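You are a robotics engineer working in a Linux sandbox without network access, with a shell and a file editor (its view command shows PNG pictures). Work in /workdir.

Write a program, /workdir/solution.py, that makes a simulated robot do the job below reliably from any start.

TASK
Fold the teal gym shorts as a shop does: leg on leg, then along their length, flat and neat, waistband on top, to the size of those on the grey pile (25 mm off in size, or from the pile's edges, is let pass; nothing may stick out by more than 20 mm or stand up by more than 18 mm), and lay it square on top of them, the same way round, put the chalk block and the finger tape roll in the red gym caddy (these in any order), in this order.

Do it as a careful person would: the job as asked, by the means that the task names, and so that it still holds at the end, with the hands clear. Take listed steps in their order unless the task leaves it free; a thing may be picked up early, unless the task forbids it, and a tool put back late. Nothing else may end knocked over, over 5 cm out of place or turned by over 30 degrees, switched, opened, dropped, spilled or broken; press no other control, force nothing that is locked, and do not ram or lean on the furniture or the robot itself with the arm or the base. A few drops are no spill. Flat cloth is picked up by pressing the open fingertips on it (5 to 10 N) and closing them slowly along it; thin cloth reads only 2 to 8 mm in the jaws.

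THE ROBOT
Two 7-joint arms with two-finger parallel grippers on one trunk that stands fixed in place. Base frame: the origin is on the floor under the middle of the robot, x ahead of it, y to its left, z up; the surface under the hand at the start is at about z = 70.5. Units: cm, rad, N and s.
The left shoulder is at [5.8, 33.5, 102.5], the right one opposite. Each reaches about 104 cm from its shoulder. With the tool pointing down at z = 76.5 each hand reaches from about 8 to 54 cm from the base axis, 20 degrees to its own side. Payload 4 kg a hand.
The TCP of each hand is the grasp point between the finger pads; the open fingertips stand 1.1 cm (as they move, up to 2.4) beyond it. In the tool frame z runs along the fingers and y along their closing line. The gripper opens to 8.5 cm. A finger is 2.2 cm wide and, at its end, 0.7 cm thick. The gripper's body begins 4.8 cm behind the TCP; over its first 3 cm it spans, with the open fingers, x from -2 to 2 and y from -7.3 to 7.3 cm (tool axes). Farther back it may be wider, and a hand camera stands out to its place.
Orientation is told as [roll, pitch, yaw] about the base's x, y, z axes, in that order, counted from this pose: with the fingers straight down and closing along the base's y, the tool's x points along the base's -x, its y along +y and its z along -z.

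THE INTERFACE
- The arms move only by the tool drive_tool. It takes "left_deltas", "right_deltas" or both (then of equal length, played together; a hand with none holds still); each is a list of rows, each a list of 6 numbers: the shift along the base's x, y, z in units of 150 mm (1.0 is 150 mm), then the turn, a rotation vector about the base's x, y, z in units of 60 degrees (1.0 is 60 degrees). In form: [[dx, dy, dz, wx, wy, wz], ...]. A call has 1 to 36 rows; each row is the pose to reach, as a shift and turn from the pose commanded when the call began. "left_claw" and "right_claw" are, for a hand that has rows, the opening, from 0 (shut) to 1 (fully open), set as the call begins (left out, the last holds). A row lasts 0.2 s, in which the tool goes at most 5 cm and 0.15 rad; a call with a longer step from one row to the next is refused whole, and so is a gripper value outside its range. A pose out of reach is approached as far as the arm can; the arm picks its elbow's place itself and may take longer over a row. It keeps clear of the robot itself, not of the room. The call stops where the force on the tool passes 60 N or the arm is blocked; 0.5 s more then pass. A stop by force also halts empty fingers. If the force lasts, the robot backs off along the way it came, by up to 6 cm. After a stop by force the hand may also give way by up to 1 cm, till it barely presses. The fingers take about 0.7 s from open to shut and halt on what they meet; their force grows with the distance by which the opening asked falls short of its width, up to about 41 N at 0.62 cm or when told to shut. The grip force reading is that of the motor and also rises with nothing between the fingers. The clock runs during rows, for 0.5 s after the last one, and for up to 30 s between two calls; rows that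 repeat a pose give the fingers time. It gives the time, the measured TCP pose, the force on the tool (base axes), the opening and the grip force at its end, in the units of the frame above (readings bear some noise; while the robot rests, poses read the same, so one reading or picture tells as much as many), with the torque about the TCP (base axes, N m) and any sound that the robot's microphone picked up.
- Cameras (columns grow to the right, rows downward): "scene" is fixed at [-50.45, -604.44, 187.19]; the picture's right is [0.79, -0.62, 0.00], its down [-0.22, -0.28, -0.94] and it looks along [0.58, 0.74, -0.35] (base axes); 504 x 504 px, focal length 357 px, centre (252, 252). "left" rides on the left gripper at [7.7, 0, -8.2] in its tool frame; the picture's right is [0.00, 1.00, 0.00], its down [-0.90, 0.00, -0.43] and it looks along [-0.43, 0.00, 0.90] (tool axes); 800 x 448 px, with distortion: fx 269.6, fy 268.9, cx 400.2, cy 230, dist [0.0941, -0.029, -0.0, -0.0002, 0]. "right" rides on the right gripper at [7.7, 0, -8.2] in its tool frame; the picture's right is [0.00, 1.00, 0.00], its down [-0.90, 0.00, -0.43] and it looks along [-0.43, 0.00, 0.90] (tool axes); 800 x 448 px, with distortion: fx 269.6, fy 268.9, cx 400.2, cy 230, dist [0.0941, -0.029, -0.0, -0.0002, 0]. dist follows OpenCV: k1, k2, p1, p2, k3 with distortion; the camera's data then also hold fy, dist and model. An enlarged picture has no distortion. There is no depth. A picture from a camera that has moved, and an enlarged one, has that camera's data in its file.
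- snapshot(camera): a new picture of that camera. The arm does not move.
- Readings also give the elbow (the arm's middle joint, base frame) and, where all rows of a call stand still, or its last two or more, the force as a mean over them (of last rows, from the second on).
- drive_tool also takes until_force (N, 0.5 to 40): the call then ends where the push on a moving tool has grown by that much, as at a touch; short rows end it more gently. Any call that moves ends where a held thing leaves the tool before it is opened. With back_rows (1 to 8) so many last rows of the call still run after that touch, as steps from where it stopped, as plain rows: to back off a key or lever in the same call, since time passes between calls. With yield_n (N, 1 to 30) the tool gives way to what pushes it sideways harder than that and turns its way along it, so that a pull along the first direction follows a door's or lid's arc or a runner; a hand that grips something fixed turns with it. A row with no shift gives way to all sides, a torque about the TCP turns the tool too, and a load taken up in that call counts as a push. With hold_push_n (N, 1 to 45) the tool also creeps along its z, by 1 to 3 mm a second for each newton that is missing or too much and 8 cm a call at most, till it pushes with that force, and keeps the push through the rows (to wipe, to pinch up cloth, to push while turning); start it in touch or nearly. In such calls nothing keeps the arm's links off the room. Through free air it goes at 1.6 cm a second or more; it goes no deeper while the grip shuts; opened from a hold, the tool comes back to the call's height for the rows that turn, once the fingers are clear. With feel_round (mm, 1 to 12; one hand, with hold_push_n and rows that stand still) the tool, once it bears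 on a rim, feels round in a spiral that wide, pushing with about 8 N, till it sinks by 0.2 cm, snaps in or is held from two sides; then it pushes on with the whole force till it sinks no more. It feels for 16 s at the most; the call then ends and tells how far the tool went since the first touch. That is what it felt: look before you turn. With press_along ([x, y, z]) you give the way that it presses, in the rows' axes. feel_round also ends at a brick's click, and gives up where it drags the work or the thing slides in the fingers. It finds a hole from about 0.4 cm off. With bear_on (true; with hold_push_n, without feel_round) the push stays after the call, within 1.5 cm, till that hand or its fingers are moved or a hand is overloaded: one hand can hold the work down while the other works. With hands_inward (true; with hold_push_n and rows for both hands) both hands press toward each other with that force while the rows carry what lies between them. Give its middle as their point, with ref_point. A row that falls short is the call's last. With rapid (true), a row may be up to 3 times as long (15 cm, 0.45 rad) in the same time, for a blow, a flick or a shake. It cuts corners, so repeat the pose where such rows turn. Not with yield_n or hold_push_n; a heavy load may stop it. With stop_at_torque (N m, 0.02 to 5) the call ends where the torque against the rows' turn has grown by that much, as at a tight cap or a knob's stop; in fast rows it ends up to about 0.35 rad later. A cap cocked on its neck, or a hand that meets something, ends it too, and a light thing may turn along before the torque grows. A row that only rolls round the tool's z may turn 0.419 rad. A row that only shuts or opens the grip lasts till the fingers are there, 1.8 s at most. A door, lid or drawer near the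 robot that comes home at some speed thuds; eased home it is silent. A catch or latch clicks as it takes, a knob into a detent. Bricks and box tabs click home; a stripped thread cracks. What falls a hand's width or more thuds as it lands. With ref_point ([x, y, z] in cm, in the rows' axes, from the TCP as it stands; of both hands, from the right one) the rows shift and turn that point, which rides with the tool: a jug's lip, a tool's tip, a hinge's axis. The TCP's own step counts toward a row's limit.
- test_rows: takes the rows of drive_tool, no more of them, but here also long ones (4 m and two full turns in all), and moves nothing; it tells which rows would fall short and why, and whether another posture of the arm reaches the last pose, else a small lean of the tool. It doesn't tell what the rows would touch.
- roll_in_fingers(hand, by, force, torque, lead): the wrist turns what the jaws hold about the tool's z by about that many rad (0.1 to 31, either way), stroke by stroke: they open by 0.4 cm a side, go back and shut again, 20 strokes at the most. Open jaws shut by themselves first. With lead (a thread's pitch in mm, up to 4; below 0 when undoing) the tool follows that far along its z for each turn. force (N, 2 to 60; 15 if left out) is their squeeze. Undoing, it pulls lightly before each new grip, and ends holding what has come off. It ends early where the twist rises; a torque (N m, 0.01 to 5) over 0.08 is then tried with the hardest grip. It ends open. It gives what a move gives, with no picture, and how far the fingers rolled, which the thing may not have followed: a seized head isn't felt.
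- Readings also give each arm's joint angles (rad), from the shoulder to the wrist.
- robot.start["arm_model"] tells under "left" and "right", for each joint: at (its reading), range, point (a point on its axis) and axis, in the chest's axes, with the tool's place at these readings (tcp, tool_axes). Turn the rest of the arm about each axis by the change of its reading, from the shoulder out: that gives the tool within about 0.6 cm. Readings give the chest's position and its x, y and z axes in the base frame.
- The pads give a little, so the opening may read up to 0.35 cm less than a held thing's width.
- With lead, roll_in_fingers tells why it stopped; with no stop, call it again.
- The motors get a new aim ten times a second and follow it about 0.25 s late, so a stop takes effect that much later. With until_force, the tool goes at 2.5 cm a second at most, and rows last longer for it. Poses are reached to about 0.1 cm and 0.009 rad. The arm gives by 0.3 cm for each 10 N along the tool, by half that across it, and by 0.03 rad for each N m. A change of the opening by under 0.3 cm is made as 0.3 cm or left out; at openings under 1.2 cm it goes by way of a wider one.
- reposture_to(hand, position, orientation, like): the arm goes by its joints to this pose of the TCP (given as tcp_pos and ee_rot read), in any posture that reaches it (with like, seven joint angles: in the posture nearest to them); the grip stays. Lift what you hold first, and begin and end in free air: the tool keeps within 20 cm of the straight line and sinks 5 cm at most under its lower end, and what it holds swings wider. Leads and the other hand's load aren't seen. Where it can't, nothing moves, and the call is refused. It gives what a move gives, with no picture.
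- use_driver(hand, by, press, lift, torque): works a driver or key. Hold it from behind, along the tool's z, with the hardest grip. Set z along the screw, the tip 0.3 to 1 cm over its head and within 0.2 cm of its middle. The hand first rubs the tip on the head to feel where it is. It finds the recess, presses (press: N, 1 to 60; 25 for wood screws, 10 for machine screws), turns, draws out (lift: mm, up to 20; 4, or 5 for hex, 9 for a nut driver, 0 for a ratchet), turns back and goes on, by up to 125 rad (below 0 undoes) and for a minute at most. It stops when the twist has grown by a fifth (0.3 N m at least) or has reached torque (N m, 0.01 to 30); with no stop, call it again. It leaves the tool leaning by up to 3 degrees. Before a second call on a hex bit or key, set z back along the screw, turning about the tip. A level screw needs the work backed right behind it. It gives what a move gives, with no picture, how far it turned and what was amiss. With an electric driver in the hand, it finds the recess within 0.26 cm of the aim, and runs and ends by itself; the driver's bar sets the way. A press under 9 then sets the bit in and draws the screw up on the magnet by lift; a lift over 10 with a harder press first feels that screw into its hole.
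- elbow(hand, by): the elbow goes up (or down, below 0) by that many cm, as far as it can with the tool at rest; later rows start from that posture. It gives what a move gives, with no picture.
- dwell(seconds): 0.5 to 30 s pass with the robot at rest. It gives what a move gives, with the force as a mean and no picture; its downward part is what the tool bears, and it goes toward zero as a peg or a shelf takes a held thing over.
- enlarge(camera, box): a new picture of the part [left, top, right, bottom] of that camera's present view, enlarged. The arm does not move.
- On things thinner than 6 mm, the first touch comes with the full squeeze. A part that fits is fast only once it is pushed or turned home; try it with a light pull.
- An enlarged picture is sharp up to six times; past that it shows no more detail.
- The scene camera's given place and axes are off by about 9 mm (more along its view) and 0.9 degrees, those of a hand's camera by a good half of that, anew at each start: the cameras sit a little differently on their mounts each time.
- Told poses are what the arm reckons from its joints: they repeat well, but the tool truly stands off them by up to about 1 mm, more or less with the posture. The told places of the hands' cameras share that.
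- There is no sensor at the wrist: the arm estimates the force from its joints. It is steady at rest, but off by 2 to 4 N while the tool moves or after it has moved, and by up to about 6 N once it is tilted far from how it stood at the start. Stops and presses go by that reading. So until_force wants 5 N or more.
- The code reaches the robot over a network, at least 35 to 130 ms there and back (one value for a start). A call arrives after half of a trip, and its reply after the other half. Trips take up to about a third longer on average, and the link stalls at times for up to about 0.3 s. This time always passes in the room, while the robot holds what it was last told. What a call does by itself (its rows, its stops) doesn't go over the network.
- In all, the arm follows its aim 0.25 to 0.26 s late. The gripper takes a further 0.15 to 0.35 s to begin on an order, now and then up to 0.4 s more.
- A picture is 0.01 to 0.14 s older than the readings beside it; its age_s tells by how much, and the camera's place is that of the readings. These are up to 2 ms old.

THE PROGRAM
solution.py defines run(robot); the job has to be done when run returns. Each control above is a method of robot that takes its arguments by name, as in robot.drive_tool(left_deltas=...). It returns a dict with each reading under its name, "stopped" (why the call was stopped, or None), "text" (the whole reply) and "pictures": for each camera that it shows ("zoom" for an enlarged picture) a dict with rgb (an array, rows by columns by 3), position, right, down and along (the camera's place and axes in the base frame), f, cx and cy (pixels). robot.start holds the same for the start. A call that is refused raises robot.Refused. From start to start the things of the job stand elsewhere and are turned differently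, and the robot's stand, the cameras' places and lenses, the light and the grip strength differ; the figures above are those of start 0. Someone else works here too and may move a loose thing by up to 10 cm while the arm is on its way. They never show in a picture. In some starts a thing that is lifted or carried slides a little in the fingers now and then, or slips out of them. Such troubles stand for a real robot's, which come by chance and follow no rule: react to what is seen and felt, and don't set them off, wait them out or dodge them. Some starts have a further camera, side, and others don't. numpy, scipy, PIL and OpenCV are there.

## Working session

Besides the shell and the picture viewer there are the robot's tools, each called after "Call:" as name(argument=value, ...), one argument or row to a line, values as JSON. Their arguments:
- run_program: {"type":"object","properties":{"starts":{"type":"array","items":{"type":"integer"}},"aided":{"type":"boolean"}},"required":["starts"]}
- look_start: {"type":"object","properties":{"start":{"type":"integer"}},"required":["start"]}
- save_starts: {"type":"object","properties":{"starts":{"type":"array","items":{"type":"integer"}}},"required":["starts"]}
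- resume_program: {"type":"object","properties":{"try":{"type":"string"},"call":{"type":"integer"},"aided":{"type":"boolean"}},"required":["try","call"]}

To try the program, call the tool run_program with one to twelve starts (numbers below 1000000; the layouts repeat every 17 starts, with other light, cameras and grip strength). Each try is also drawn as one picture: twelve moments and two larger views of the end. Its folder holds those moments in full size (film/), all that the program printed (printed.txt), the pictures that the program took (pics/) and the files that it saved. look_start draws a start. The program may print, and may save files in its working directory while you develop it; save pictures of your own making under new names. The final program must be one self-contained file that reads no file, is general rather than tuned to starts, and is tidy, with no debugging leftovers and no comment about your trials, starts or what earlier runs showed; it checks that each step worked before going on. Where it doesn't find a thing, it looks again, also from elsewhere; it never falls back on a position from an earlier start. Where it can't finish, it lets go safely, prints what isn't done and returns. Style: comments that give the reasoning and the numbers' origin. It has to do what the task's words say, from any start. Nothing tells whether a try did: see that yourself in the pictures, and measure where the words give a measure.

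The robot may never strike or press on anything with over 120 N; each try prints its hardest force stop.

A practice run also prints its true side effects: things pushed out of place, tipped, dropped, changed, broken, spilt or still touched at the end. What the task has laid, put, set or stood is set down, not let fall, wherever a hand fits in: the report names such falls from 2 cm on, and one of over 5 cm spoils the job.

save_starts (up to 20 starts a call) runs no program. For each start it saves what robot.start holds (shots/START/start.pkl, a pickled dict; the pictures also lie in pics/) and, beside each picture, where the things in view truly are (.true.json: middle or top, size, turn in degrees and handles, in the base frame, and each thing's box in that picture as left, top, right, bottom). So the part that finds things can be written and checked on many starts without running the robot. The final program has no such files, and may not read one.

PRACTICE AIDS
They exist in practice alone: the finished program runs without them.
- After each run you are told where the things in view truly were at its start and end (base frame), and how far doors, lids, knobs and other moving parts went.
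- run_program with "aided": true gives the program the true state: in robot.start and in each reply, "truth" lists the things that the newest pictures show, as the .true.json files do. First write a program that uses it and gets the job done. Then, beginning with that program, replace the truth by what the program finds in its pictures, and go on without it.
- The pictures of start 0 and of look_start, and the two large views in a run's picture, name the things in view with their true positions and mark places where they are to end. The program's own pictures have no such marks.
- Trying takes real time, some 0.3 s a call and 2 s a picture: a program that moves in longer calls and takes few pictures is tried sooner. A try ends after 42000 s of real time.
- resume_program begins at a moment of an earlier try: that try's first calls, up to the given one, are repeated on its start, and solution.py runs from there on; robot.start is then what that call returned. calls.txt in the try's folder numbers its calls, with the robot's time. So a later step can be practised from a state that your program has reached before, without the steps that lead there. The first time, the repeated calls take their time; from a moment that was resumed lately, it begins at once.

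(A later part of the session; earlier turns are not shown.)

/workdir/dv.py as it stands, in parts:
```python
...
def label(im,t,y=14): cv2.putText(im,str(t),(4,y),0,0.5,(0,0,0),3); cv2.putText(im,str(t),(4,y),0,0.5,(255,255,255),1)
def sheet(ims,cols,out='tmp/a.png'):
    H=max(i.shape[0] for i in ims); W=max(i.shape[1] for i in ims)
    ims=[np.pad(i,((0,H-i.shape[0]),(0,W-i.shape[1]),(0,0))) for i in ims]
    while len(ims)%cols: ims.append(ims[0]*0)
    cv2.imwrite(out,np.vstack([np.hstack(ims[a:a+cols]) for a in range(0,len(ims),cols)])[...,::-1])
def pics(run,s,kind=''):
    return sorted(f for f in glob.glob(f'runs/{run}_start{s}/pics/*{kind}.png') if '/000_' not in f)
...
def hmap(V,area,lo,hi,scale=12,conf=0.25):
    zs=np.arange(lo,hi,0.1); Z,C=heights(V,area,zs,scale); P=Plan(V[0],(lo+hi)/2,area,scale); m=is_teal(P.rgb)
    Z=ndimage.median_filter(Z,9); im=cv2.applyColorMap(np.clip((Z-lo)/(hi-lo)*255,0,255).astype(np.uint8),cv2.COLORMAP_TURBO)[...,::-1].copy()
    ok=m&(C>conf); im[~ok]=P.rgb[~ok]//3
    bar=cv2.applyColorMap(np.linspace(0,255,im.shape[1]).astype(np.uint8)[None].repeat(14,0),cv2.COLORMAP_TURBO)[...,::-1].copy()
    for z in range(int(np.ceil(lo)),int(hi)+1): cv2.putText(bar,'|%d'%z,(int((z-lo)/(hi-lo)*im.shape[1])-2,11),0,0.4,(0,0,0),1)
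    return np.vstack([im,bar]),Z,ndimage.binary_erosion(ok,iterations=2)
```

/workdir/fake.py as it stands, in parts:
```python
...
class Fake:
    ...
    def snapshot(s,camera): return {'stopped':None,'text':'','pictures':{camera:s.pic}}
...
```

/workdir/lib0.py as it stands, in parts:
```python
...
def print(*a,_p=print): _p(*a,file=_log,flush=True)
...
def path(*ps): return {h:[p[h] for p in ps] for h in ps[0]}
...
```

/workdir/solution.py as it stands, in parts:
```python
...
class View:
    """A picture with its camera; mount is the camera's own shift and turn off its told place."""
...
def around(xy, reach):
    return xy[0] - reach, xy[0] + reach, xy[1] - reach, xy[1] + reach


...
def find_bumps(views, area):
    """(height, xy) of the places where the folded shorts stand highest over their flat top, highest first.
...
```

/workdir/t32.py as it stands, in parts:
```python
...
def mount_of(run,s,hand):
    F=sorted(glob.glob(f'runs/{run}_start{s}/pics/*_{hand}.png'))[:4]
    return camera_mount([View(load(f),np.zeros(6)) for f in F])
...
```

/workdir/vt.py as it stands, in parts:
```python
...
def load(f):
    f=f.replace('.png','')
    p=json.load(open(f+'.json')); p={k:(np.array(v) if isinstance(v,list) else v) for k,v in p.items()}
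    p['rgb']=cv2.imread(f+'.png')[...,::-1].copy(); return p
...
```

```bash
cd /workdir; python3 - <<'E'
from PIL import Image, ImageDraw
import glob,os
S=Image.new('RGB',(1650,1350))
for r,s in enumerate((77777,5003,900001)):
    fs=sorted(glob.glob(f'runs/034_start{s}/pics/*zoom*.png'))[-3:]
    for c,f in enumerate(fs):
        im=Image.open(f).convert('RGB'); im.thumbnail((550,450)); ImageDraw.Draw(im).text((3,3),f'{s} '+os.path.basename(f),fill=(255,255,0))
        S.paste(im,(c*550,r*450))
S.save('tmp/m.png')
E
```

```text
(no output)
```

View /workdir/tmp/m.png

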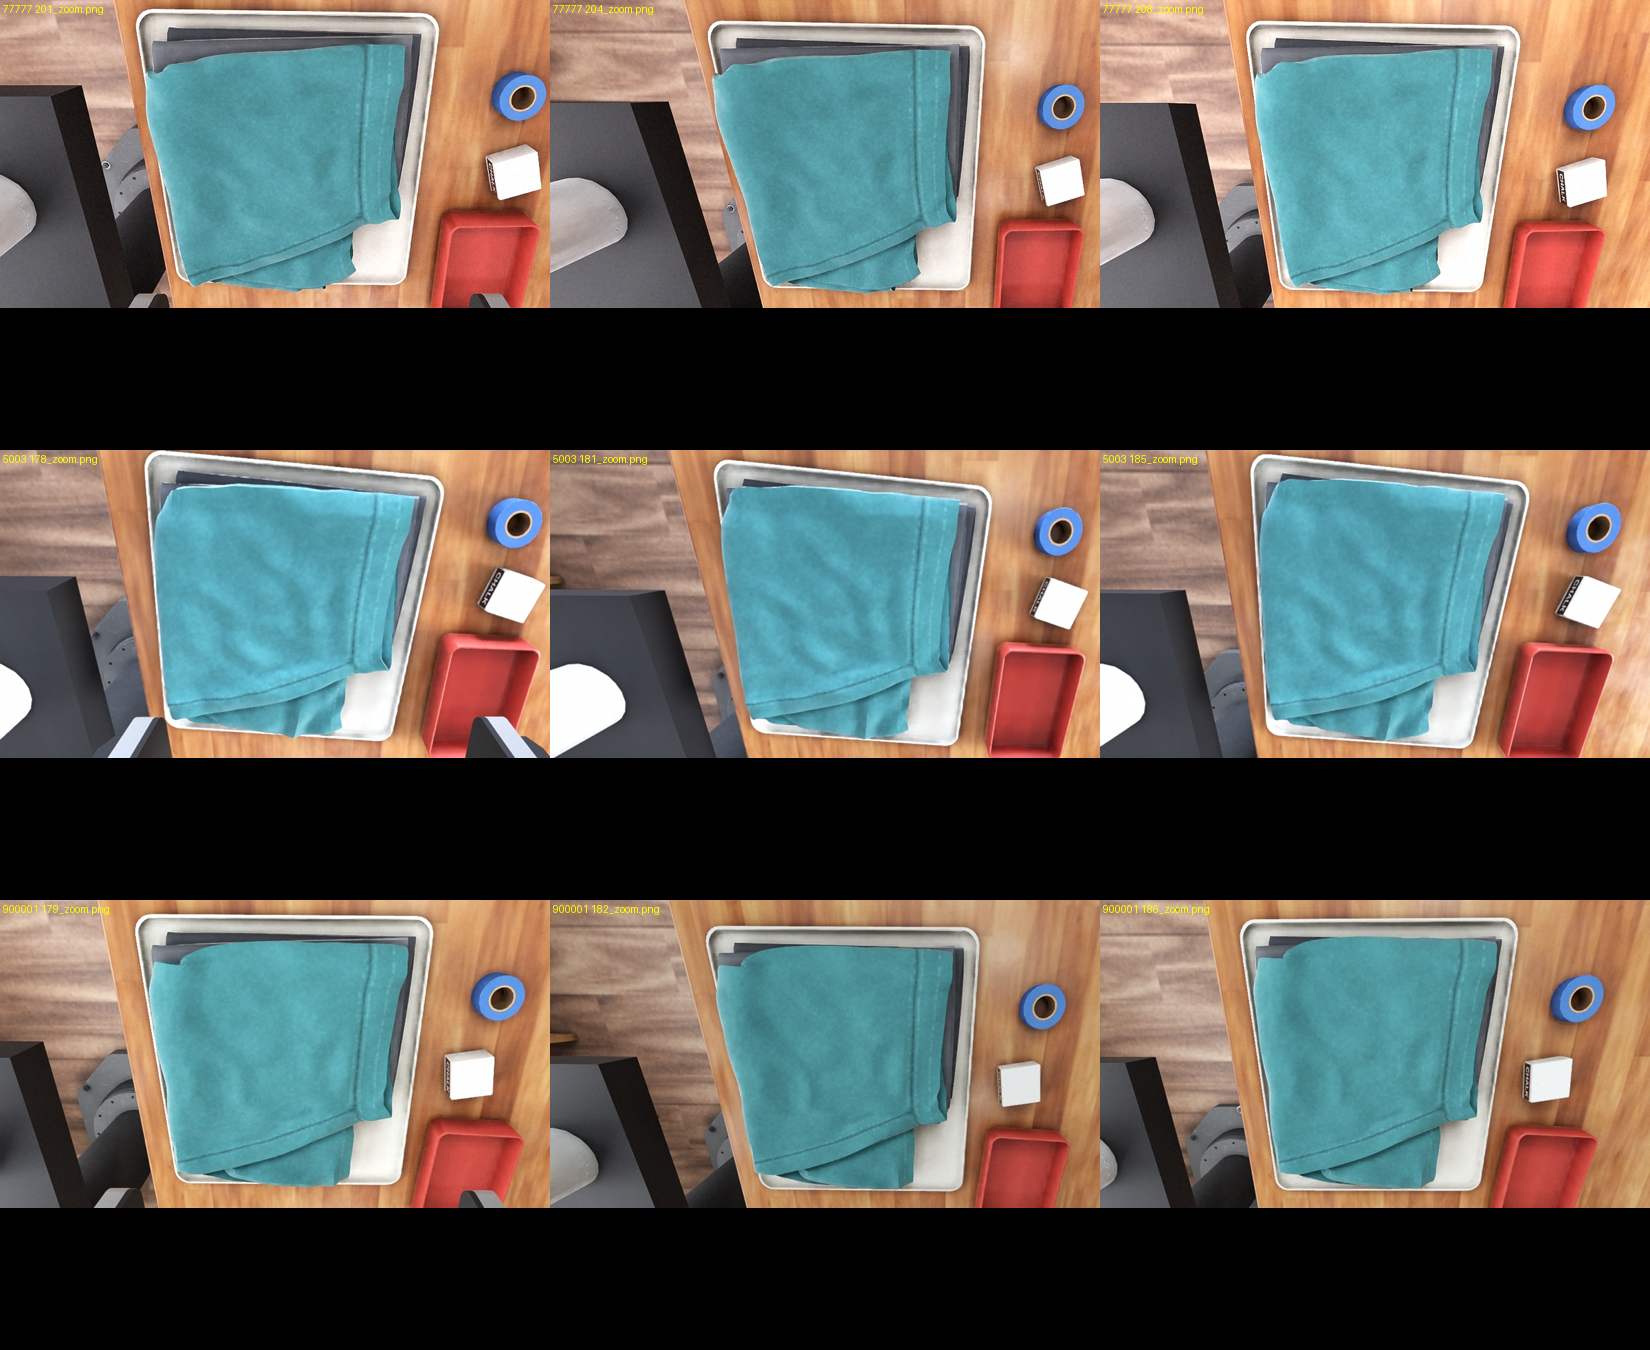

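```bash
cd /workdir; cat src/dev.py; grep -h "BUMPS\|END\|FINAL" runs/030_start143/log.txt | tail -5; tail -12 runs/030_start143/log.txt | cut -c1-400
```

```text
# ================================================================= development hooks
import time, sys, traceback
np.set_printoptions(suppress=True, precision=2, linewidth=200)
_log = open('log.txt', 'w')
def log(*a): print(*a, file=_log, flush=True)
_known = {}
_calls = [0]
class Spy:
    def __init__(s, robot): s._r = robot; s.start = robot.start; s.Refused = robot.Refused; s.take(robot.start)
    def take(s, rep):
        t = rep.get('truth') or []
        for x in (t['things'] if isinstance(t, dict) else t):
            if x['name'] == 'folded gym shorts' and x['centre'][2] < 72.5: continue
            _known[x['name']] = x
    def __getattr__(s, name):
        def call(**k):
            rep = getattr(s._r, name)(**k); s.take(rep); _calls[0] += 1
            f = sys._getframe(1); who = []
            while f:
                if isinstance(f.f_locals.get('self'), Job) or f.f_code.co_name.startswith('dev_'): who.append('%s:%d' % (f.f_code.co_name, f.f_lineno))
                f = f.f_back
            txt = '%3d %s %s' % (_calls[0], name[:5] + ('-' + k['camera'][0] if 'camera' in k else ''), '<'.join(who[:2]))
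            if name in ('drive_tool', 'reposture_to', 'dwell'):
                txt += ' t=%.0f' % rep['clock']
                for h in HANDS:
                    if h + '_deltas' in k or k.get('hand') == h:
                        txt += ' %s%s w%.2f g%.0f F%s q%s' % (h[0].upper(), np.round(rep[h + '_tcp_pos'], 1), rep[h + '_grip_width'], rep[h + '_finger_force'], np.round(rep[h + '_contact_force']).astype(int), np.round(rep[h + '_joint angles'], 1))
                if rep['stopped']: txt += ' STOP ' + rep['stopped'][:70]
                for line in rep['text'].split('\n'):
                    if 'short' in line and 'shorts' not in line or 'sound' in line or 'heard' in line: txt += ' !! ' + line[:150]
            log(' '.join(txt.split()))
            return rep
        return call
def teal_truth():
    t = _known.get('teal gym shorts')
    return t and ' '.join(str(t[k]).replace(' ', '') for k in ('own_corners', 'neck', 'lies_open', 'top_z', 'corners'))
def show(x):
    if isinstance(x, Box): return 'Box(%s %s %.1f)' % (x.centre, x.size, np.degrees(x.turn))
    if isinstance(x, Cloth): return 'Cloth(%s area %.0f cut %s)' % (x.centre, x.area, x.cut_off)
    return str(x)
def traced(owner, name):
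    inner = owner[name] if isinstance(owner, dict) else getattr(owner, name)
    def outer(*a, **k):
        r = inner(*a, **k); log('  >>', name, show(r)); return r
    if isinstance(owner, dict): owner[name] = outer
    else: setattr(owner, name, outer)
for _n in ('find_pile', 'find_caddy', 'find_chalk', 'find_tape', 'hanging_corner'): traced(globals(), _n)
CHALK = CHALK._replace(find=find_chalk); TAPE = TAPE._replace(find=find_tape)
for _n in ('draw_taut', 'view_lane', 'set_down', 'find_corner', 'closing_line'): traced(Job, _n)
_isopen = Spread.is_open
def _io(s):
    r = _isopen(s); log('SPREAD %s w %.1f l %.1f a %.0f turn %.2f' % (r, s.width, s.length, s.cloth.area, s.turn), s.inseams() if r else ''); return r
Spread.is_open = _io
_ishalved = Halved.is_halved
def _ih(h):
    r = _ishalved(h); log('HALVED', r, h.box.size, '%.0f turn %.2f' % (h.cloth.area, h.turn)); return r
Halved.is_halved = _ih
_vp = Job.view_pile
def _vp2(job):
    o = _vp(job); log('PACKET near/right', o.min(0), 'far/left', o.max(0), 'size', np.ptp(o, axis=0), 'pile', job.pile.size, 'top', _known.get('teal gym shorts', {}).get('top_z')); return o
Job.view_pile = _vp2
def staged(name):
    inner = getattr(Job, name)
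    def outer(*a, **k):
        try: return inner(*a, **k)
        finally: log('==', name, teal_truth())
    setattr(Job, name, outer)
for _n in ('lift_by_corner', 'take_second_corner', 'lay_open', 'leg_on_leg', 'fold_onto_pile', 'view_lane', 'view_pile'): staged(_n)
_mount = camera_mount
def camera_mount(views):
    m = _mount(views); log('  >> mount', ' '.join('%.4f' % v for v in m)); return m
_run = run
def run(robot):
    t0 = time.time()
    try: (dev_main if 'dev_main' in globals() else _run)(Spy(robot))
    except Exception: log(traceback.format_exc()); print(traceback.format_exc()[-90:])
    log('real %.0f' % (time.time() - t0))

def dev_own(k): return np.array(_known['teal gym shorts']['own_corners'][k])
def dev_top(): return _known['teal gym shorts']['top_z']
_await = Job.await_corner
def _await2(job):
    c = _await(job)
    if not _known: return c
    pass; t = job.arms.tips('right'); B = dev_own(2)
    log('AWAIT az %.0f r %.1f (true %.0f %.1f) face %.0f err' % (np.degrees(bearing(c - t)), length((c - t)[:2]), np.degrees(bearing(B - t)), length((B - t)[:2]), np.degrees(job.arms.pose['right'][3] + PI)), np.round(c - B, 1), 'abs', B.tolist(), t.tolist()); return c
Job.await_corner = _await2
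def dev_stereo(job,hand,area,z,moves):
    arms=job.arms; p0=arms.pose[hand]
    for d in moves:
        if any(d): arms.go({hand:shifted(p0,*d)},rest=1)
        v=arms.look(hand); arms.look_closer(hand,v,area,z)
BUMPS [(np.float64(0.8), [-3.0, -8.0]), (np.float64(0.8), [-7.0, 12.0]), (np.float64(0.6), [-2.0, -3.0]), (np.float64(0.4), [-5.0, -10.0])] top 77.5
181 drive put:1115<stow:1162 t=293 L[72.7 35.5 79.9] w4.96 g40 F[ 1 2 -1] q[-0.2 1.1 -0.4 0.9 0.4 1.2 1.4]
182 snaps-r see_caddy:1061<put:1108
  >> find_caddy Box([72.57 31.48] [12.12 18.25] -1.5)
183 drive put:1117<stow:1162 t=297 L[72.6 35.2 73.8] w4.96 g39 F[0 1 2] q[-0.2 1.2 -0.3 0.9 0.4 1. 1.4] STOP stopped in row 14 (left hand): the force on the tool changed by as muc
184 drive put:1121<stow:1162 t=298 L[72.6 35.2 73.8] w6.08 g0 F[0 1 1] q[-0.2 1.2 -0.3 0.9 0.4 1. 1.4]
185 drive put:1122<stow:1162 t=300 L[72.6 35.2 82.9] w6.08 g0 F[1 1 1] q[-0.2 1.1 -0.4 0.9 0.4 1.2 1.5]
186 drive stow:1147<dev_main:1339 t=301 L[ 68.6 39.2 104. ] w8.51 g0 F[ 1 -1 1] q[-0.2 0.8 -0.4 0.7 0.3 1.6 1.5] R[ 60.6 7.5 106. ] w8.48 g0 F[0 0 0] q[ 0.5 0.8 -0.5 0.8 0.4 1.4 2.2]
187 snaps-r see_caddy:1061<stow:1149
  >> find_caddy Box([72.6  31.63] [12.15 18.42] -1.7)
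188 snaps-l search:650<stow:1149
  >> find_tape Box([72.7  35.33] [5.  5.1] 0.0)
real 7772
```

```bash
cd /workdir; for d in runs/026_start* runs/029_start* runs/030_start*; do echo -n "$d: "; grep "BUMPS" $d/log.txt | tail -1 | cut -c1-220; done
```

```text
runs/026_start102: BUMPS [(np.float64(1.0), [1.0, -6.0]), (np.float64(1.0), [4.0, -7.0]), (np.float64(0.8), [-0.0, -9.0]), (np.float64(0.8), [-3.0, -10.0])] top 77.0
runs/026_start103: BUMPS [(np.float64(0.8), [-3.0, -9.0]), (np.float64(0.6), [-8.0, 11.0]), (np.float64(0.6), [3.0, -6.0]), (np.float64(0.2), [-10.0, -5.0])] top 77.5
runs/026_start105: BUMPS [(np.float64(1.0), [-11.0, 7.0]), (np.float64(0.8), [-0.0, -7.0]), (np.float64(0.8), [-3.0, -8.0]), (np.float64(0.4), [-8.0, -4.0])] top 77.6
runs/026_start106: BUMPS [(np.float64(0.8), [-11.0, -6.0]), (np.float64(0.8), [-9.0, -11.0]), (np.float64(0.8), [2.0, -6.0]), (np.float64(0.8), [-1.0, -6.0])] top 77.2
runs/026_start108: BUMPS [(np.float64(0.8), [-2.0, -8.0]), (np.float64(0.8), [-6.0, -8.0]), (np.float64(0.6), [6.0, -6.0]), (np.float64(0.4), [-8.0, 7.0])] top 77.4
runs/026_start109: BUMPS [(np.float64(0.8), [4.0, -7.0]), (np.float64(0.6), [0.0, -7.0]), (np.float64(0.6), [-5.0, -8.0]), (np.float64(0.4), [1.0, 1.0])] top 77.1
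runs/026_start111: BUMPS [(np.float64(0.8), [-12.0, 9.0]), (np.float64(0.6), [6.0, 13.0]), (np.float64(0.4), [5.0, -4.0]), (np.float64(0.4), [1.0, -6.0])] top 76.9
runs/026_start113: BUMPS [(np.float64(0.8), [1.0, -6.0]), (np.float64(0.8), [-1.0, -9.0]), (np.float64(0.8), [-2.0, -7.0]), (np.float64(0.6), [5.0, 13.0])] top 77.2
runs/026_start116: BUMPS [(np.float64(0.8), [-3.0, -9.0]), (np.float64(0.8), [2.0, -8.0]), (np.float64(0.6), [-10.0, 10.0]), (np.float64(0.6), [-8.0, -11.0])] top 77.1
runs/026_start174: BUMPS [(np.float64(0.8), [-6.0, 12.0]), (np.float64(0.8), [-1.0, 7.0]), (np.float64(0.6), [-1.0, -9.0]), (np.float64(0.4), [-1.0, 12.0])] top 77.3
runs/029_start104: BUMPS [(np.float64(0.6), [-5.0, 9.0]), (np.float64(0.4), [-4.0, 0.0]), (np.float64(0.4), [5.0, -5.0]), (np.float64(0.4), [0.0, -9.0])] top 77.0
runs/029_start107: BUMPS [(np.float64(1.0), [-11.0, -6.0]), (np.float64(0.6), [3.0, -7.0]), (np.float64(0.6), [-6.0, -11.0]), (np.float64(0.4), [5.0, 11.0])] top 77.2
runs/029_start110: BUMPS [(np.float64(1.0), [-10.0, -10.0]), (np.float64(1.0), [-3.0, -8.0]), (np.float64(1.0), [-11.0, 10.0]), (np.float64(0.8), [4.0, -4.0])] top 76.9
runs/029_start112: BUMPS [(np.float64(0.8), [2.0, 14.0]), (np.float64(0.8), [-5.0, 14.0]), (np.float64(0.6), [-10.0, 8.0]), (np.float64(0.4), [2.0, -11.0])] top 76.8
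runs/029_start114: BUMPS [(np.float64(1.0), [-7.0, -8.0]), (np.float64(0.8), [3.0, 13.0]), (np.float64(0.8), [-2.0, -4.0]), (np.float64(0.2), [-1.0, 11.0])] top 76.7
runs/029_start115: BUMPS [(np.float64(0.8), [-11.0, -5.0]), (np.float64(0.8), [-2.0, 13.0]), (np.float64(0.6), [-8.0, -1.0]), (np.float64(0.2), [4.0, 14.0])] top 77.2
runs/029_start117: BUMPS [(np.float64(0.8), [-10.0, 9.0]), (np.float64(0.6), [-4.0, -1.0]), (np.float64(0.6), [-6.0, 8.0]), (np.float64(0.4), [7.0, 12.0])] top 77.3
runs/029_start118: BUMPS [(np.float64(0.8), [-9.0, -11.0]), (np.float64(0.6), [-11.0, -6.0]), (np.float64(0.6), [3.0, -5.0]), (np.float64(0.4), [4.0, 13.0])] top 76.8
runs/029_start119: BUMPS [(np.float64(0.8), [-9.0, 10.0]), (np.float64(0.6), [4.0, -7.0]), (np.float64(0.6), [-2.0, 9.0]), (np.float64(0.2), [-2.0, -4.0])] top 77.5
runs/029_start123: BUMPS [(np.float64(0.8), [-11.0, -7.0]), (np.float64(0.8), [-7.0, 9.0]), (np.float64(0.6), [-11.0, -1.0]), (np.float64(0.4), [2.0, -5.0])] top 77.1
runs/029_start126: BUMPS [(np.float64(0.8), [-9.0, 10.0]), (np.float64(0.6), [-9.0, -8.0]), (np.float64(0.6), [3.0, -7.0]), (np.float64(0.6), [-6.0, -2.0])] top 77.5
runs/029_start130: BUMPS [(np.float64(0.6), [-4.0, -10.0]), (np.float64(0.6), [-2.0, -4.0]), (np.float64(0.4), [-8.0, -2.0]), (np.float64(0.2), [5.0, 11.0])] top 76.7
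runs/030_start120: BUMPS [(np.float64(0.8), [1.0, 13.0]), (np.float64(0.6), [1.0, -7.0]), (np.float64(0.4), [7.0, 13.0]), (np.float64(0.4), [-1.0, 4.0])] top 77.5
runs/030_start121: BUMPS [(np.float64(0.8), [-2.0, -7.0]), (np.float64(0.8), [-8.0, 10.0]), (np.float64(0.6), [-2.0, 13.0]), (np.float64(0.2), [5.0, 13.0])] top 77.0
runs/030_start122: BUMPS [(np.float64(1.4), [-3.0, -9.0]), (np.float64(1.2), [-10.0, 11.0]), (np.float64(1.0), [-7.0, -10.0]), (np.float64(0.8), [3.0, -6.0])] top 77.4
runs/030_start124: BUMPS [(np.float64(0.8), [-10.0, -11.0]), (np.float64(0.8), [-9.0, 11.0]), (np.float64(0.6), [2.0, -7.0]), (np.float64(0.4), [5.0, -5.0])] top 77.9
runs/030_start125: BUMPS [(np.float64(0.8), [-10.0, 10.0]), (np.float64(0.8), [3.0, 12.0]), (np.float64(0.6), [3.0, -4.0]), (np.float64(0.4), [-0.0, 13.0])] top 77.2
runs/030_start127: BUMPS [(np.float64(0.8), [-9.0, 13.0]), (np.float64(0.6), [-2.0, -8.0]), (np.float64(0.6), [-4.0, -0.0]), (np.float64(0.4), [-12.0, 12.0])] top 77.1
runs/030_start128: BUMPS [(np.float64(1.0), [-7.0, 8.0]), (np.float64(0.8), [-10.0, 11.0]), (np.float64(0.8), [-9.0, 5.0]), (np.float64(0.6), [-7.0, 1.0])] top 77.4
runs/030_start129: BUMPS [(np.float64(1.0), [1.0, -7.0]), (np.float64(1.0), [-3.0, -8.0]), (np.float64(0.8), [-5.0, -9.0]), (np.float64(0.4), [-2.0, -3.0])] top 77.0
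runs/030_start133: BUMPS [(np.float64(0.8), [-2.0, -7.0]), (np.float64(0.6), [2.0, 13.0]), (np.float64(0.6), [-5.0, 11.0]), (np.float64(0.6), [3.0, -5.0])] top 77.1
runs/030_start136: BUMPS [(np.float64(0.8), [2.0, -7.0]), (np.float64(0.8), [-1.0, -8.0]), (np.float64(0.2), [-4.0, 12.0]), (np.float64(0.0), [1.0, 13.0])] top 76.9
runs/030_start140: BUMPS [(np.float64(1.0), [-11.0, 11.0]), (np.float64(0.6), [-10.0, -10.0]), (np.float64(0.6), [-12.0, 5.0]), (np.float64(0.6), [5.0, -6.0])] top 77.6
runs/030_start143: BUMPS [(np.float64(0.8), [-3.0, -8.0]), (np.float64(0.8), [-7.0, 12.0]), (np.float64(0.6), [-2.0, -3.0]), (np.float64(0.4), [-5.0, -10.0])] top 77.5
```

```bash
cd /workdir; cat > probe.py <<'E'
def run(robot):
    for camera in ("left", "right", "scene"):
        truth = robot.snapshot(camera=camera).get("truth") or []
        for thing in truth["things"] if isinstance(truth, dict) else truth:
            if thing["name"] == "teal gym shorts":
                print(camera, {key: value for key, value in thing.items() if key != "box"})
                return
    print("not in view")
E
cp probe.py solution.py
```

```text
(no output)
```

Call:
resume_program(
  try="034_start77777",
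  call=218,
  aided=true,
)

```text
start 77777: the program ran to its end; ended at 362 s after 1 calls; force stops 0; side effects: none; picture: runs/035_start77777/film.png
truly, at the start (base frame, cm): teal gym shorts middle [50.5, -12.3, 74.0], its own corners (two of the hem, then the upper outer ends) [[55.4, -13.4, 70.6], [54.9, -1.6, 70.6], [43.8, -0.4, 71.0], [41.5, -15.2, 70.7]], the middle of its top edge [48.4, -4.6, 70.6], 18% lying open; chalk block middle [68.6, 36.6, 72.0], turned -72.0 degrees; red gym caddy top [66.7, 22.4, 70.9], turned -89.0 degrees; finger tape roll middle [67.3, 45.8, 71.7], turned -69.0 degrees; folded gym shorts middle [41.0, 36.4, 73.3], turned -90.0 degrees; folded gym shorts middle [40.2, 36.3, 71.7], turned -92.0 degrees; linen tray middle [41.4, 37.0, 71.1], turned -91.0 degrees; coffee mill crank middle [59.0, -63.7, 90.3], turned to 0.0 degrees (shut 0.0, open 360.0)
truly, at the end (base frame, cm): teal gym shorts middle [39.8, 37.3, 75.1], its own corners (two of the hem, then the upper outer ends) [[45.8, 22.4, 74.3], [49.7, 24.0, 74.6], [53.6, 32.4, 74.5], [53.2, 34.4, 75.5]], the middle of its top edge [53.6, 51.4, 74.9], 30% lying open; chalk block middle [66.6, 18.3, 72.4], turned -89.0 degrees; red gym caddy top [66.7, 22.4, 70.9], turned -89.0 degrees; finger tape roll middle [66.6, 25.8, 72.1], turned -68.0 degrees; gym caddy middle [66.7, 22.4, 72.7], turned -89.0 degrees; folded gym shorts middle [41.1, 36.5, 73.3], turned -90.0 degrees; folded gym shorts middle [40.3, 36.3, 71.7], turned -92.0 degrees; linen tray middle [41.4, 37.0, 71.1], turned -91.0 degrees
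truly, parts that move: coffee mill crank turns from 0 (shut) to 360 (open) degrees: 0 at the start, 0 to 0 on the way, 0 at the end; coffee mill drawer slides from 0 (shut) to 75 (open) mm: 0 at the start, 0 to 0 on the way, 0 at the end
left {'name': 'teal gym shorts', 'centre': [39.8, 37.3, 75.1], 'corners': [[53.6, 51.4, 74.9], [28.0, 49.3, 74.8], [29.0, 22.6, 75.9], [49.7, 24.0, 74.6]], 'top_z': 77.5, 'own_corners': [[45.8, 22.4, 74.3], [49.7, 24.0, 74.6], [53.6, 32.4, 74.5], [53.2, 34.4, 75.5]], 'lies_open': 0.3, 'neck': [53.6, 51.4, 74.9]}
```

Call:
resume_program(
  try="034_start5003",
  call=197,
  aided=true,
)

```text
start 5003: the program ran to its end; ended at 337 s after 1 calls; force stops 0; side effects: none; picture: runs/036_start5003/film.png
truly, at the start (base frame, cm): teal gym shorts middle [50.5, -2.3, 74.0], its own corners (two of the hem, then the upper outer ends) [[55.4, -3.4, 70.6], [54.9, 8.4, 70.6], [43.8, 9.6, 71.0], [41.5, -5.2, 70.7]], the middle of its top edge [48.4, 5.4, 70.6], 18% lying open; chalk block middle [69.8, 45.3, 72.0], turned -108.0 degrees; red gym caddy top [67.9, 31.3, 70.9], turned -92.0 degrees; finger tape roll middle [68.5, 53.5, 71.7], turned -92.0 degrees; folded gym shorts middle [42.7, 41.4, 73.3], turned -93.0 degrees; folded gym shorts middle [41.8, 41.8, 71.7], turned -96.0 degrees; linen tray middle [43.1, 41.9, 71.1], turned -95.0 degrees; gym caddy middle [67.9, 31.3, 72.7], turned -92.0 degrees; coffee mill crank middle [59.0, -53.7, 90.3], turned to 0.0 degrees (shut 0.0, open 360.0); coffee mill middle [59.0, -47.0, 78.8], turned -90.0 degrees; coffee mill drawer middle [56.8, -47.0, 73.7], slid to 0.0 (shut 0.0, open 7.5); coffee pad middle [70.0, -37.5, 71.1], turned 0.0 degrees; coffee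 dripper middle [80.7, -42.8, 86.4], turned 170.0 degrees; coffee carafe middle [80.4, -42.7, 76.3], turned 170.0 degrees
truly, at the end (base frame, cm): teal gym shorts middle [41.6, 43.3, 75.1], its own corners (two of the hem, then the upper outer ends) [[45.5, 30.3, 74.3], [49.5, 28.8, 74.2], [55.4, 37.6, 74.6], [54.4, 39.5, 75.5]], the middle of its top edge [56.2, 56.2, 74.6], 30% lying open; chalk block middle [67.8, 27.3, 72.4], turned -92.0 degrees; red gym caddy top [67.9, 31.3, 70.9], turned -92.0 degrees; finger tape roll middle [68.2, 35.1, 72.1], turned -92.0 degrees; gym caddy middle [67.9, 31.3, 72.7], turned -92.0 degrees; folded gym shorts middle [42.8, 41.5, 73.3], turned -93.0 degrees; folded gym shorts middle [41.9, 41.8, 71.7], turned -96.0 degrees; linen tray middle [43.1, 41.9, 71.1], turned -95.0 degrees
truly, parts that move: coffee mill crank turns from 0 (shut) to 360 (open) degrees: 0 at the start, 0 to 0 on the way, 0 at the end; coffee mill drawer slides from 0 (shut) to 75 (open) mm: 0 at the start, 0 to 0 on the way, 0 at the end
left {'name': 'teal gym shorts', 'centre': [41.6, 43.3, 75.1], 'corners': [[32.1, 56.8, 75.4], [28.4, 31.0, 75.9], [50.2, 27.9, 74.7], [56.1, 56.3, 75.6]], 'top_z': 77.2, 'own_corners': [[45.5, 30.3, 74.3], [49.5, 28.8, 74.2], [55.4, 37.6, 74.6], [54.4, 39.5, 75.5]], 'lies_open': 0.3, 'neck': [56.2, 56.2, 74.6]}
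```

Call:
resume_program(
  try="034_start900001",
  call=197,
  aided=true,
)

```text
start 900001: the program ran to its end; ended at 335 s after 1 calls; force stops 0; side effects: none; picture: runs/037_start900001/film.png
truly, at the start (base frame, cm): teal gym shorts middle [55.5, -2.3, 74.0], its own corners (two of the hem, then the upper outer ends) [[60.4, -3.4, 70.6], [59.9, 8.4, 70.6], [48.8, 9.6, 71.0], [46.5, -5.2, 70.7]], the middle of its top edge [53.4, 5.4, 70.6], 18% lying open; chalk block middle [70.7, 43.8, 72.0], turned -81.0 degrees; red gym caddy top [72.3, 28.6, 70.9], turned -93.0 degrees; finger tape roll middle [72.4, 53.3, 71.7], turned -79.0 degrees; folded gym shorts middle [47.8, 43.5, 73.3], turned -89.0 degrees; folded gym shorts middle [47.0, 43.2, 71.7], turned -91.0 degrees; linen tray middle [48.2, 44.0, 71.1], turned -90.0 degrees; gym caddy middle [72.3, 28.6, 72.7], turned -93.0 degrees; coffee mill crank middle [64.0, -53.7, 90.3], turned to 0.0 degrees (shut 0.0, open 360.0); coffee mill middle [64.0, -47.0, 78.8], turned -90.0 degrees; coffee mill drawer middle [61.8, -47.0, 73.7], slid to 0.0 (shut 0.0, open 7.5); coffee dripper middle [85.7, -42.8, 86.4], turned 170.0 degrees
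truly, at the end (base frame, cm): teal gym shorts middle [46.6, 45.0, 75.1], its own corners (two of the hem, then the upper outer ends) [[51.8, 31.9, 74.3], [56.3, 29.1, 73.0], [60.2, 39.1, 74.9], [59.8, 42.3, 76.1]], the middle of its top edge [60.6, 57.7, 74.3], 30% lying open; chalk block middle [71.5, 24.5, 72.4], turned -90.0 degrees; red gym caddy top [72.3, 28.6, 70.9], turned -93.0 degrees; finger tape roll middle [72.1, 32.3, 72.1], turned -80.0 degrees; gym caddy middle [72.3, 28.6, 72.7], turned -93.0 degrees; folded gym shorts middle [47.9, 43.5, 73.3], turned -89.0 degrees; folded gym shorts middle [47.1, 43.3, 71.7], turned -91.0 degrees; linen tray middle [48.3, 44.0, 71.1], turned -90.0 degrees
truly, parts that move: coffee mill crank turns from 0 (shut) to 360 (open) degrees: 0 at the start, 0 to 0 on the way, 0 at the end; coffee mill drawer slides from 0 (shut) to 75 (open) mm: 0 at the start, 0 to 0 on the way, 0 at the end
left {'name': 'teal gym shorts', 'centre': [46.6, 45.0, 75.1], 'corners': [[60.8, 58.7, 74.4], [35.4, 57.2, 75.7], [34.6, 32.1, 76.4], [56.3, 29.1, 73.0]], 'top_z': 77.1, 'own_corners': [[51.8, 31.9, 74.3], [56.3, 29.1, 73.0], [60.2, 39.1, 74.9], [59.8, 42.3, 76.1]], 'lies_open': 0.3, 'neck': [60.6, 57.7, 74.3]}
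```

```bash
cd /workdir; cp final_033.py solution.py; cmp solution.py runs/034_start212/solution.py && echo restored; python3 -m py_compile solution.py
cat > t33.py <<'E'
from t32 import *
def lev(a):
    run,s=a
    t=truth(int(s))['folded gym shorts']; p=np.array(t['centre'][:2]); M=mount_of(run,s,'left')
    F=pics(run,s); Zs=[k for k,f in enumerate(F) if 'zoom' in f]
    V=[View(load(F[k]),M) for k in Zs[-3:]][::-1]
    hm,Z,ok=hmap(V,around(p,19),73.5,78.5,scale=9,conf=0.2)
    inner=ok&ndimage.binary_erosion(ndimage.binary_fill_holes(ndimage.binary_closing(ok,iterations=4)),iterations=9)
    return '%s %s median %.2f inner max %.2f (over median %.2f) rounds of views %d'%(run,s,np.median(Z[ok]),np.percentile(Z[inner],99.9),np.percentile(Z[inner],99.9)-np.median(Z[ok]),len(Zs)//3)
if __name__=='__main__':
    A=[(d.split('/')[1][:3],d.split('start')[1]) for d in sorted(glob.glob('runs/03[34]_start*'))]
    print('\n'.join(Pool(2).map(lev,A)))
    print(truth(2)['folded gym shorts'])
E
python3 t33.py
```

```text
restored
033 204 median 76.00 inner max 77.60 (over median 1.60) rounds of views 3
033 205 median 75.90 inner max 77.40 (over median 1.50) rounds of views 3
033 206 median 75.90 inner max 77.00 (over median 1.10) rounds of views 2
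033 207 median 76.00 inner max 77.00 (over median 1.00) rounds of views 3
033 208 median 76.00 inner max 77.20 (over median 1.20) rounds of views 3
033 209 median 75.80 inner max 76.90 (over median 1.10) rounds of views 2
033 210 median 75.80 inner max 77.10 (over median 1.30) rounds of views 2
033 211 median 76.00 inner max 78.40 (over median 2.40) rounds of views 3
033 216 median 76.20 inner max 77.70 (over median 1.50) rounds of views 3
033 217 median 76.00 inner max 77.30 (over median 1.30) rounds of views 3
033 218 median 76.10 inner max 77.50 (over median 1.40) rounds of views 3
033 220 median 76.00 inner max 77.30 (over median 1.30) rounds of views 2
034 123456 median 75.90 inner max 77.20 (over median 1.30) rounds of views 2
034 212 median 75.90 inner max 77.30 (over median 1.40) rounds of views 3
034 213 median 76.00 inner max 77.70 (over median 1.70) rounds of views 2
034 214 median 76.00 inner max 77.10 (over median 1.10) rounds of views 2
034 215 median 75.80 inner max 76.90 (over median 1.10) rounds of views 3
034 219 median 76.10 inner max 77.60 (over median 1.50) rounds of views 3
034 31415 median 75.90 inner max 77.72 (over median 1.82) rounds of views 3
034 40404 median 75.90 inner max 77.10 (over median 1.20) rounds of views 3
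034 5003 median 76.30 inner max 77.70 (over median 1.40) rounds of views 2
034 65536 median 75.90 inner max 77.10 (over median 1.20) rounds of views 3
034 77777 median 75.90 inner max 77.80 (over median 1.90) rounds of views 3
034 900001 median 76.00 inner max 77.30 (over median 1.30) rounds of views 2
{'name': 'folded gym shorts', 'centre': [41.0, 36.4, 73.3], 'size': [31.7, 27.8, 1.6], 'yaw': -90.0, 'tilt': 0, 'foot_top_z': [72.5, 74.1], 'box': [456, 10, 748, 228]}
```

```bash
cd /workdir; { cat final_033.py; echo; echo; echo "whole_job = run"; echo; sed 's/^def run(robot):/def run(robot):\n    if robot.start["clock"] < 1:\n        return whole_job(robot)/' probe.py; } > solution.py; python3 -m py_compile solution.py; tail -14 solution.py; tail -1 runs/034_start31415/calls.txt; tail -1 runs/033_start211/calls.txt
```

```text
whole_job = run

def run(robot):
    if robot.start["clock"] < 1:
        return whole_job(robot)
    for camera in ("left", "right", "scene"):
        truth = robot.snapshot(camera=camera).get("truth") or []
        for thing in truth["things"] if isinstance(truth, dict) else truth:
            if thing["name"] == "teal gym shorts":
                print(camera, {key: value for key, value in thing.items() if key != "box"})
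                return
    print("not in view")
208 338.8 s snapshot
220 370.7 s snapshot
```

Call:
resume_program(
  try="034_start31415",
  call=208,
  aided=true,
)

```text
start 31415: the program ran to its end; ended at 339 s after 1 calls; force stops 0; side effects: none; picture: runs/038_start31415/film.png
truly, at the start (base frame, cm): teal gym shorts middle [50.5, -7.3, 74.0], its own corners (two of the hem, then the upper outer ends) [[55.4, -8.4, 70.6], [54.9, 3.4, 70.6], [43.8, 4.6, 71.0], [41.5, -10.2, 70.7]], the middle of its top edge [48.4, 0.4, 70.6], 18% lying open; chalk block middle [67.6, 41.3, 72.0], turned -112.0 degrees; red gym caddy top [67.0, 20.7, 70.9], turned -85.0 degrees; finger tape roll middle [63.2, 52.5, 71.7], turned -94.0 degrees; gym caddy middle [67.0, 20.7, 72.7], turned -85.0 degrees; folded gym shorts middle [42.5, 40.3, 73.3], turned -88.0 degrees; linen tray middle [42.9, 40.9, 71.1], turned -90.0 degrees; folded gym shorts middle [41.7, 40.1, 71.7], turned -91.0 degrees
truly, at the end (base frame, cm): teal gym shorts middle [40.9, 41.9, 75.1], its own corners (two of the hem, then the upper outer ends) [[44.9, 29.2, 74.3], [49.6, 25.3, 74.0], [55.5, 37.3, 74.8], [54.0, 39.0, 75.7]], the middle of its top edge [54.6, 56.0, 74.7], 30% lying open; chalk block middle [67.0, 16.4, 72.4], turned -85.0 degrees; red gym caddy top [67.0, 20.7, 70.9], turned -85.0 degrees; finger tape roll middle [66.4, 24.0, 72.1], turned -154.0 degrees; gym caddy middle [67.0, 20.7, 72.7], turned -85.0 degrees; folded gym shorts middle [42.6, 40.4, 73.3], turned -89.0 degrees; folded gym shorts middle [41.8, 40.1, 71.7], turned -91.0 degrees; linen tray middle [42.9, 40.9, 71.1], turned -90.0 degrees
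truly, parts that move: coffee mill crank turns from 0 (shut) to 360 (open) degrees: 0 at the start, 0 to 0 on the way, 0 at the end; coffee mill drawer slides from 0 (shut) to 75 (open) mm: 0 at the start, 0 to 0 on the way, 0 at the end
left {'name': 'teal gym shorts', 'centre': [40.9, 41.9, 75.1], 'corners': [[54.6, 56.0, 74.7], [29.2, 53.8, 75.1], [29.4, 28.8, 76.5], [49.6, 25.3, 74.0]], 'top_z': 77.6, 'own_corners': [[44.9, 29.2, 74.3], [49.6, 25.3, 74.0], [55.5, 37.3, 74.8], [54.0, 39.0, 75.7]], 'lies_open': 0.3, 'neck': [54.6, 56.0, 74.7]}
```

Call:
resume_program(
  try="033_start211",
  call=220,
  aided=true,
)

```text
start 211: the program ran to its end; ended at 371 s after 1 calls; force stops 0; side effects: none; picture: runs/039_start211/film.png
truly, at the start (base frame, cm): teal gym shorts middle [55.2, 4.5, 74.0], its own corners (two of the hem, then the upper outer ends) [[60.0, 3.5, 70.6], [59.3, 15.2, 70.6], [48.2, 16.2, 71.0], [46.2, 1.4, 70.7]], the middle of its top edge [52.9, 12.1, 70.6], 18% lying open; chalk block middle [71.1, 45.6, 72.0], turned -78.0 degrees; red gym caddy top [72.8, 31.7, 70.9], turned -92.0 degrees; finger tape roll middle [72.6, 53.3, 71.7], turned -94.0 degrees; coffee mill crank middle [64.0, -53.7, 90.3], turned to 0.0 degrees (shut 0.0, open 360.0); coffee mill middle [64.0, -47.0, 78.8], turned -90.0 degrees; coffee mill drawer middle [61.8, -47.0, 73.7], slid to 0.0 (shut 0.0, open 7.5); coffee pad middle [75.0, -37.5, 72.3], turned 0.0 degrees; coffee pad middle [75.0, -37.5, 71.1], turned 0.0 degrees; folded gym shorts middle [48.9, 46.7, 73.3], turned -88.0 degrees; folded gym shorts middle [48.1, 46.5, 71.7], turned -91.0 degrees; linen tray middle [49.2, 47.2, 71.1], turned -89.0 degrees; gym caddy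 middle [72.8, 31.7, 72.7], turned -92.0 degrees; coffee dripper middle [85.7, -42.8, 86.4], turned 170.0 degrees
truly, at the end (base frame, cm): teal gym shorts middle [47.7, 47.9, 75.1], its own corners (two of the hem, then the upper outer ends) [[52.4, 37.4, 74.3], [55.5, 33.1, 74.2], [61.7, 41.8, 74.5], [60.7, 44.5, 75.5]], the middle of its top edge [62.1, 60.9, 74.4], 31% lying open; chalk block middle [72.5, 27.4, 72.4], turned -90.0 degrees; red gym caddy top [72.8, 31.7, 70.9], turned -92.0 degrees; finger tape roll middle [72.8, 34.9, 72.1], turned -94.0 degrees; gym caddy middle [72.8, 31.7, 72.7], turned -92.0 degrees; folded gym shorts middle [48.9, 46.7, 73.3], turned -88.0 degrees; folded gym shorts middle [48.1, 46.5, 71.7], turned -91.0 degrees; linen tray middle [49.3, 47.2, 71.1], turned -89.0 degrees
truly, parts that move: coffee mill crank turns from 0 (shut) to 360 (open) degrees: 0 at the start, 0 to 0 on the way, 0 at the end; coffee mill drawer slides from 0 (shut) to 75 (open) mm: 0 at the start, 0 to 0 on the way, 0 at the end
left {'name': 'teal gym shorts', 'centre': [47.7, 47.9, 75.1], 'corners': [[62.0, 61.4, 75.3], [35.7, 61.0, 75.8], [35.1, 35.6, 75.7], [56.7, 32.7, 74.0]], 'top_z': 77.0, 'own_corners': [[52.4, 37.4, 74.3], [55.5, 33.1, 74.2], [61.7, 41.8, 74.5], [60.7, 44.5, 75.5]], 'lies_open': 0.31, 'neck': [62.1, 60.9, 74.4]}
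```

```bash
cd /workdir; cp final_033.py solution.py; cmp solution.py runs/034_start212/solution.py && echo restored; nproc; cat dv.py; 
cat > t34.py <<'E'
from t32 import *
def rounds(a):
    run,s=a
    t=truth(int(s))['folded gym shorts']; p=np.array(t['centre'][:2]); M=mount_of(run,s,'left')
    F=pics(run,s); Zs=[k for k,f in enumerate(F) if 'zoom' in f]; out=[]
    for r in range(0,len(Zs),3):
        V=[View(load(F[k]),M) for k in Zs[r:r+3]][::-1]
        hm,Z,ok=hmap(V,around(p,19),73.5,78.5,scale=9,conf=0.2); label(hm,'%s round %d'%(s,r//3)); out.append(hm)
        print(s,r//3,[(round(float(h),1),np.round(xy-p).tolist()) for h,xy in find_bumps(V,around(p,18))],flush=True)
    return out
if __name__=='__main__':
    R=Pool(2).map(rounds,[('034','77777'),('034','31415')]); sheet(sum(R,[]),3,'tmp/b.png')
E
python3 t34.py
```

```text
restored
2
"""offline helpers"""
import json,glob,subprocess,re,pickle
from sol import *
np.set_printoptions(suppress=True,precision=2,linewidth=200)
def load(f):
    f=f.replace('.png','')
    p=json.load(open(f+'.json')); p={k:(np.array(v) if isinstance(v,list) else v) for k,v in p.items()}
    p['rgb']=cv2.imread(f+'.png')[...,::-1].copy(); return p
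def pk(run,s,idx): return subprocess.check_output(['./pk',run,str(s),idx]).decode().split()
def truth(i):
    T={}
    for f in glob.glob(f'shots/{i%17}/pics/*.true.json'):
        for t in json.load(open(f))['things']:
            if t['name']=='folded gym shorts' and t['centre'][2]<72.5: continue
            T[t['name']]=t
    return T
def px(plan,xy): return np.round((plan.corner-np.asarray(xy)[...,:2])*plan.scale).astype(np.int32)[...,::-1]
def dot(im,plan,xy,c=(255,255,0),r=3): cv2.circle(im,tuple(map(int,px(plan,xy))),r,c,-1)
def rect(im,plan,b,c=(255,255,0),size=None):
    a,l=(b.size if size is None else np.array(size))/2
    cv2.polylines(im,[np.ascontiguousarray(px(plan,np.array([b.at(a,l),b.at(a,-l),b.at(-a,-l),b.at(-a,l)])))],True,c,1)
def label(im,t,y=14): cv2.putText(im,str(t),(4,y),0,0.5,(0,0,0),3); cv2.putText(im,str(t),(4,y),0,0.5,(255,255,255),1)
def sheet(ims,cols,out='tmp/a.png'):
    H=max(i.shape[0] for i in ims); W=max(i.shape[1] for i in ims)
    ims=[np.pad(i,((0,H-i.shape[0]),(0,W-i.shape[1]),(0,0))) for i in ims]
    while len(ims)%cols: ims.append(ims[0]*0)
    cv2.imwrite(out,np.vstack([np.hstack(ims[a:a+cols]) for a in range(0,len(ims),cols)])[...,::-1])
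def pics(run,s,kind=''):
    return sorted(f for f in glob.glob(f'runs/{run}_start{s}/pics/*{kind}.png') if '/000_' not in f)
def mounts(run,s):
    M=[np.array(l.split()[2:],float) for l in open(f'runs/{run}_start{s}/log.txt') if '>> mount' in l]
    return dict(zip(HANDS,M))
def shots(run,s):
    """[(who, hand, View)] in order"""
    L=[l.split() for l in open(f'runs/{run}_start{s}/log.txt') if re.match(r'\d+ (snaps|enlar)-',l)]
    M=mounts(run,s); F=pics(run,s); assert len(L)==len(F),(len(L),len(F))
    return [(l[1][:5]+' '+l[2],{'l':'left','r':'right'}[l[1][-1]],f) for l,f in zip(L,F)],M
def views(run,s,pat):
    S,M=shots(run,s); return [View(load(f),M[h]) for w,h,f in S if re.search(pat,w)]
def heights(V,area,zs,scale=12,win=11):
    def hp(p):
        g=np.log(p.rgb.astype(np.float32).sum(-1)+30); return cv2.GaussianBlur(g,(0,0),1.0)-cv2.GaussianBlur(g,(0,0),4)
    B=lambda a:cv2.GaussianBlur(a,(0,0),win/2)
    C=[]
    for z in zs:
        G=[hp(Plan(v,z,area,scale)) for v in V]; G=[g/np.sqrt(cv2.GaussianBlur(g*g,(0,0),3)+1e-6) for g in G]
        C.append(sum(B(a*b) for a,b in itertools.combinations(G,2))/max(1,len(V)*(len(V)-1)/2))
    C=np.array(C); return zs[C.argmax(0)],C.max(0)
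def hmap(V,area,lo,hi,scale=12,conf=0.25):
    zs=np.arange(lo,hi,0.1); Z,C=heights(V,area,zs,scale); P=Plan(V[0],(lo+hi)/2,area,scale); m=is_teal(P.rgb)
    Z=ndimage.median_filter(Z,9); im=cv2.applyColorMap(np.clip((Z-lo)/(hi-lo)*255,0,255).astype(np.uint8),cv2.COLORMAP_TURBO)[...,::-1].copy()
    ok=m&(C>conf); im[~ok]=P.rgb[~ok]//3
    bar=cv2.applyColorMap(np.linspace(0,255,im.shape[1]).astype(np.uint8)[None].repeat(14,0),cv2.COLORMAP_TURBO)[...,::-1].copy()
    for z in range(int(np.ceil(lo)),int(hi)+1): cv2.putText(bar,'|%d'%z,(int((z-lo)/(hi-lo)*im.shape[1])-2,11),0,0.4,(0,0,0),1)
    return np.vstack([im,bar]),Z,ndimage.binary_erosion(ok,iterations=2)
31415 0 [(0.8, [-12.0, -7.0]), (0.8, [3.0, -5.0]), (0.6, [-11.0, 7.0]), (0.6, [1.0, -7.0])]
77777 0 [(1.4, [-11.0, 11.0]), (1.2, [-8.0, 11.0]), (0.6, [-10.0, 6.0]), (0.6, [-10.0, -11.0])]
31415 1 [(0.8, [-12.0, -7.0]), (0.8, [3.0, -5.0]), (0.8, [1.0, -7.0]), (0.6, [5.0, 13.0])]
77777 1 [(1.4, [-11.0, 11.0]), (0.8, [-7.0, 9.0]), (0.8, [-11.0, -10.0]), (0.8, [-12.0, 9.0])]
31415 2 [(1.0, [-12.0, -7.0]), (0.8, [3.0, -6.0]), (0.8, [1.0, -6.0]), (0.2, [6.0, 13.0])]
77777 2 [(1.4, [-9.0, 11.0]), (0.8, [-9.0, 8.0]), (0.8, [-11.0, -5.0]), (0.4, [-4.0, -2.0])]
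```

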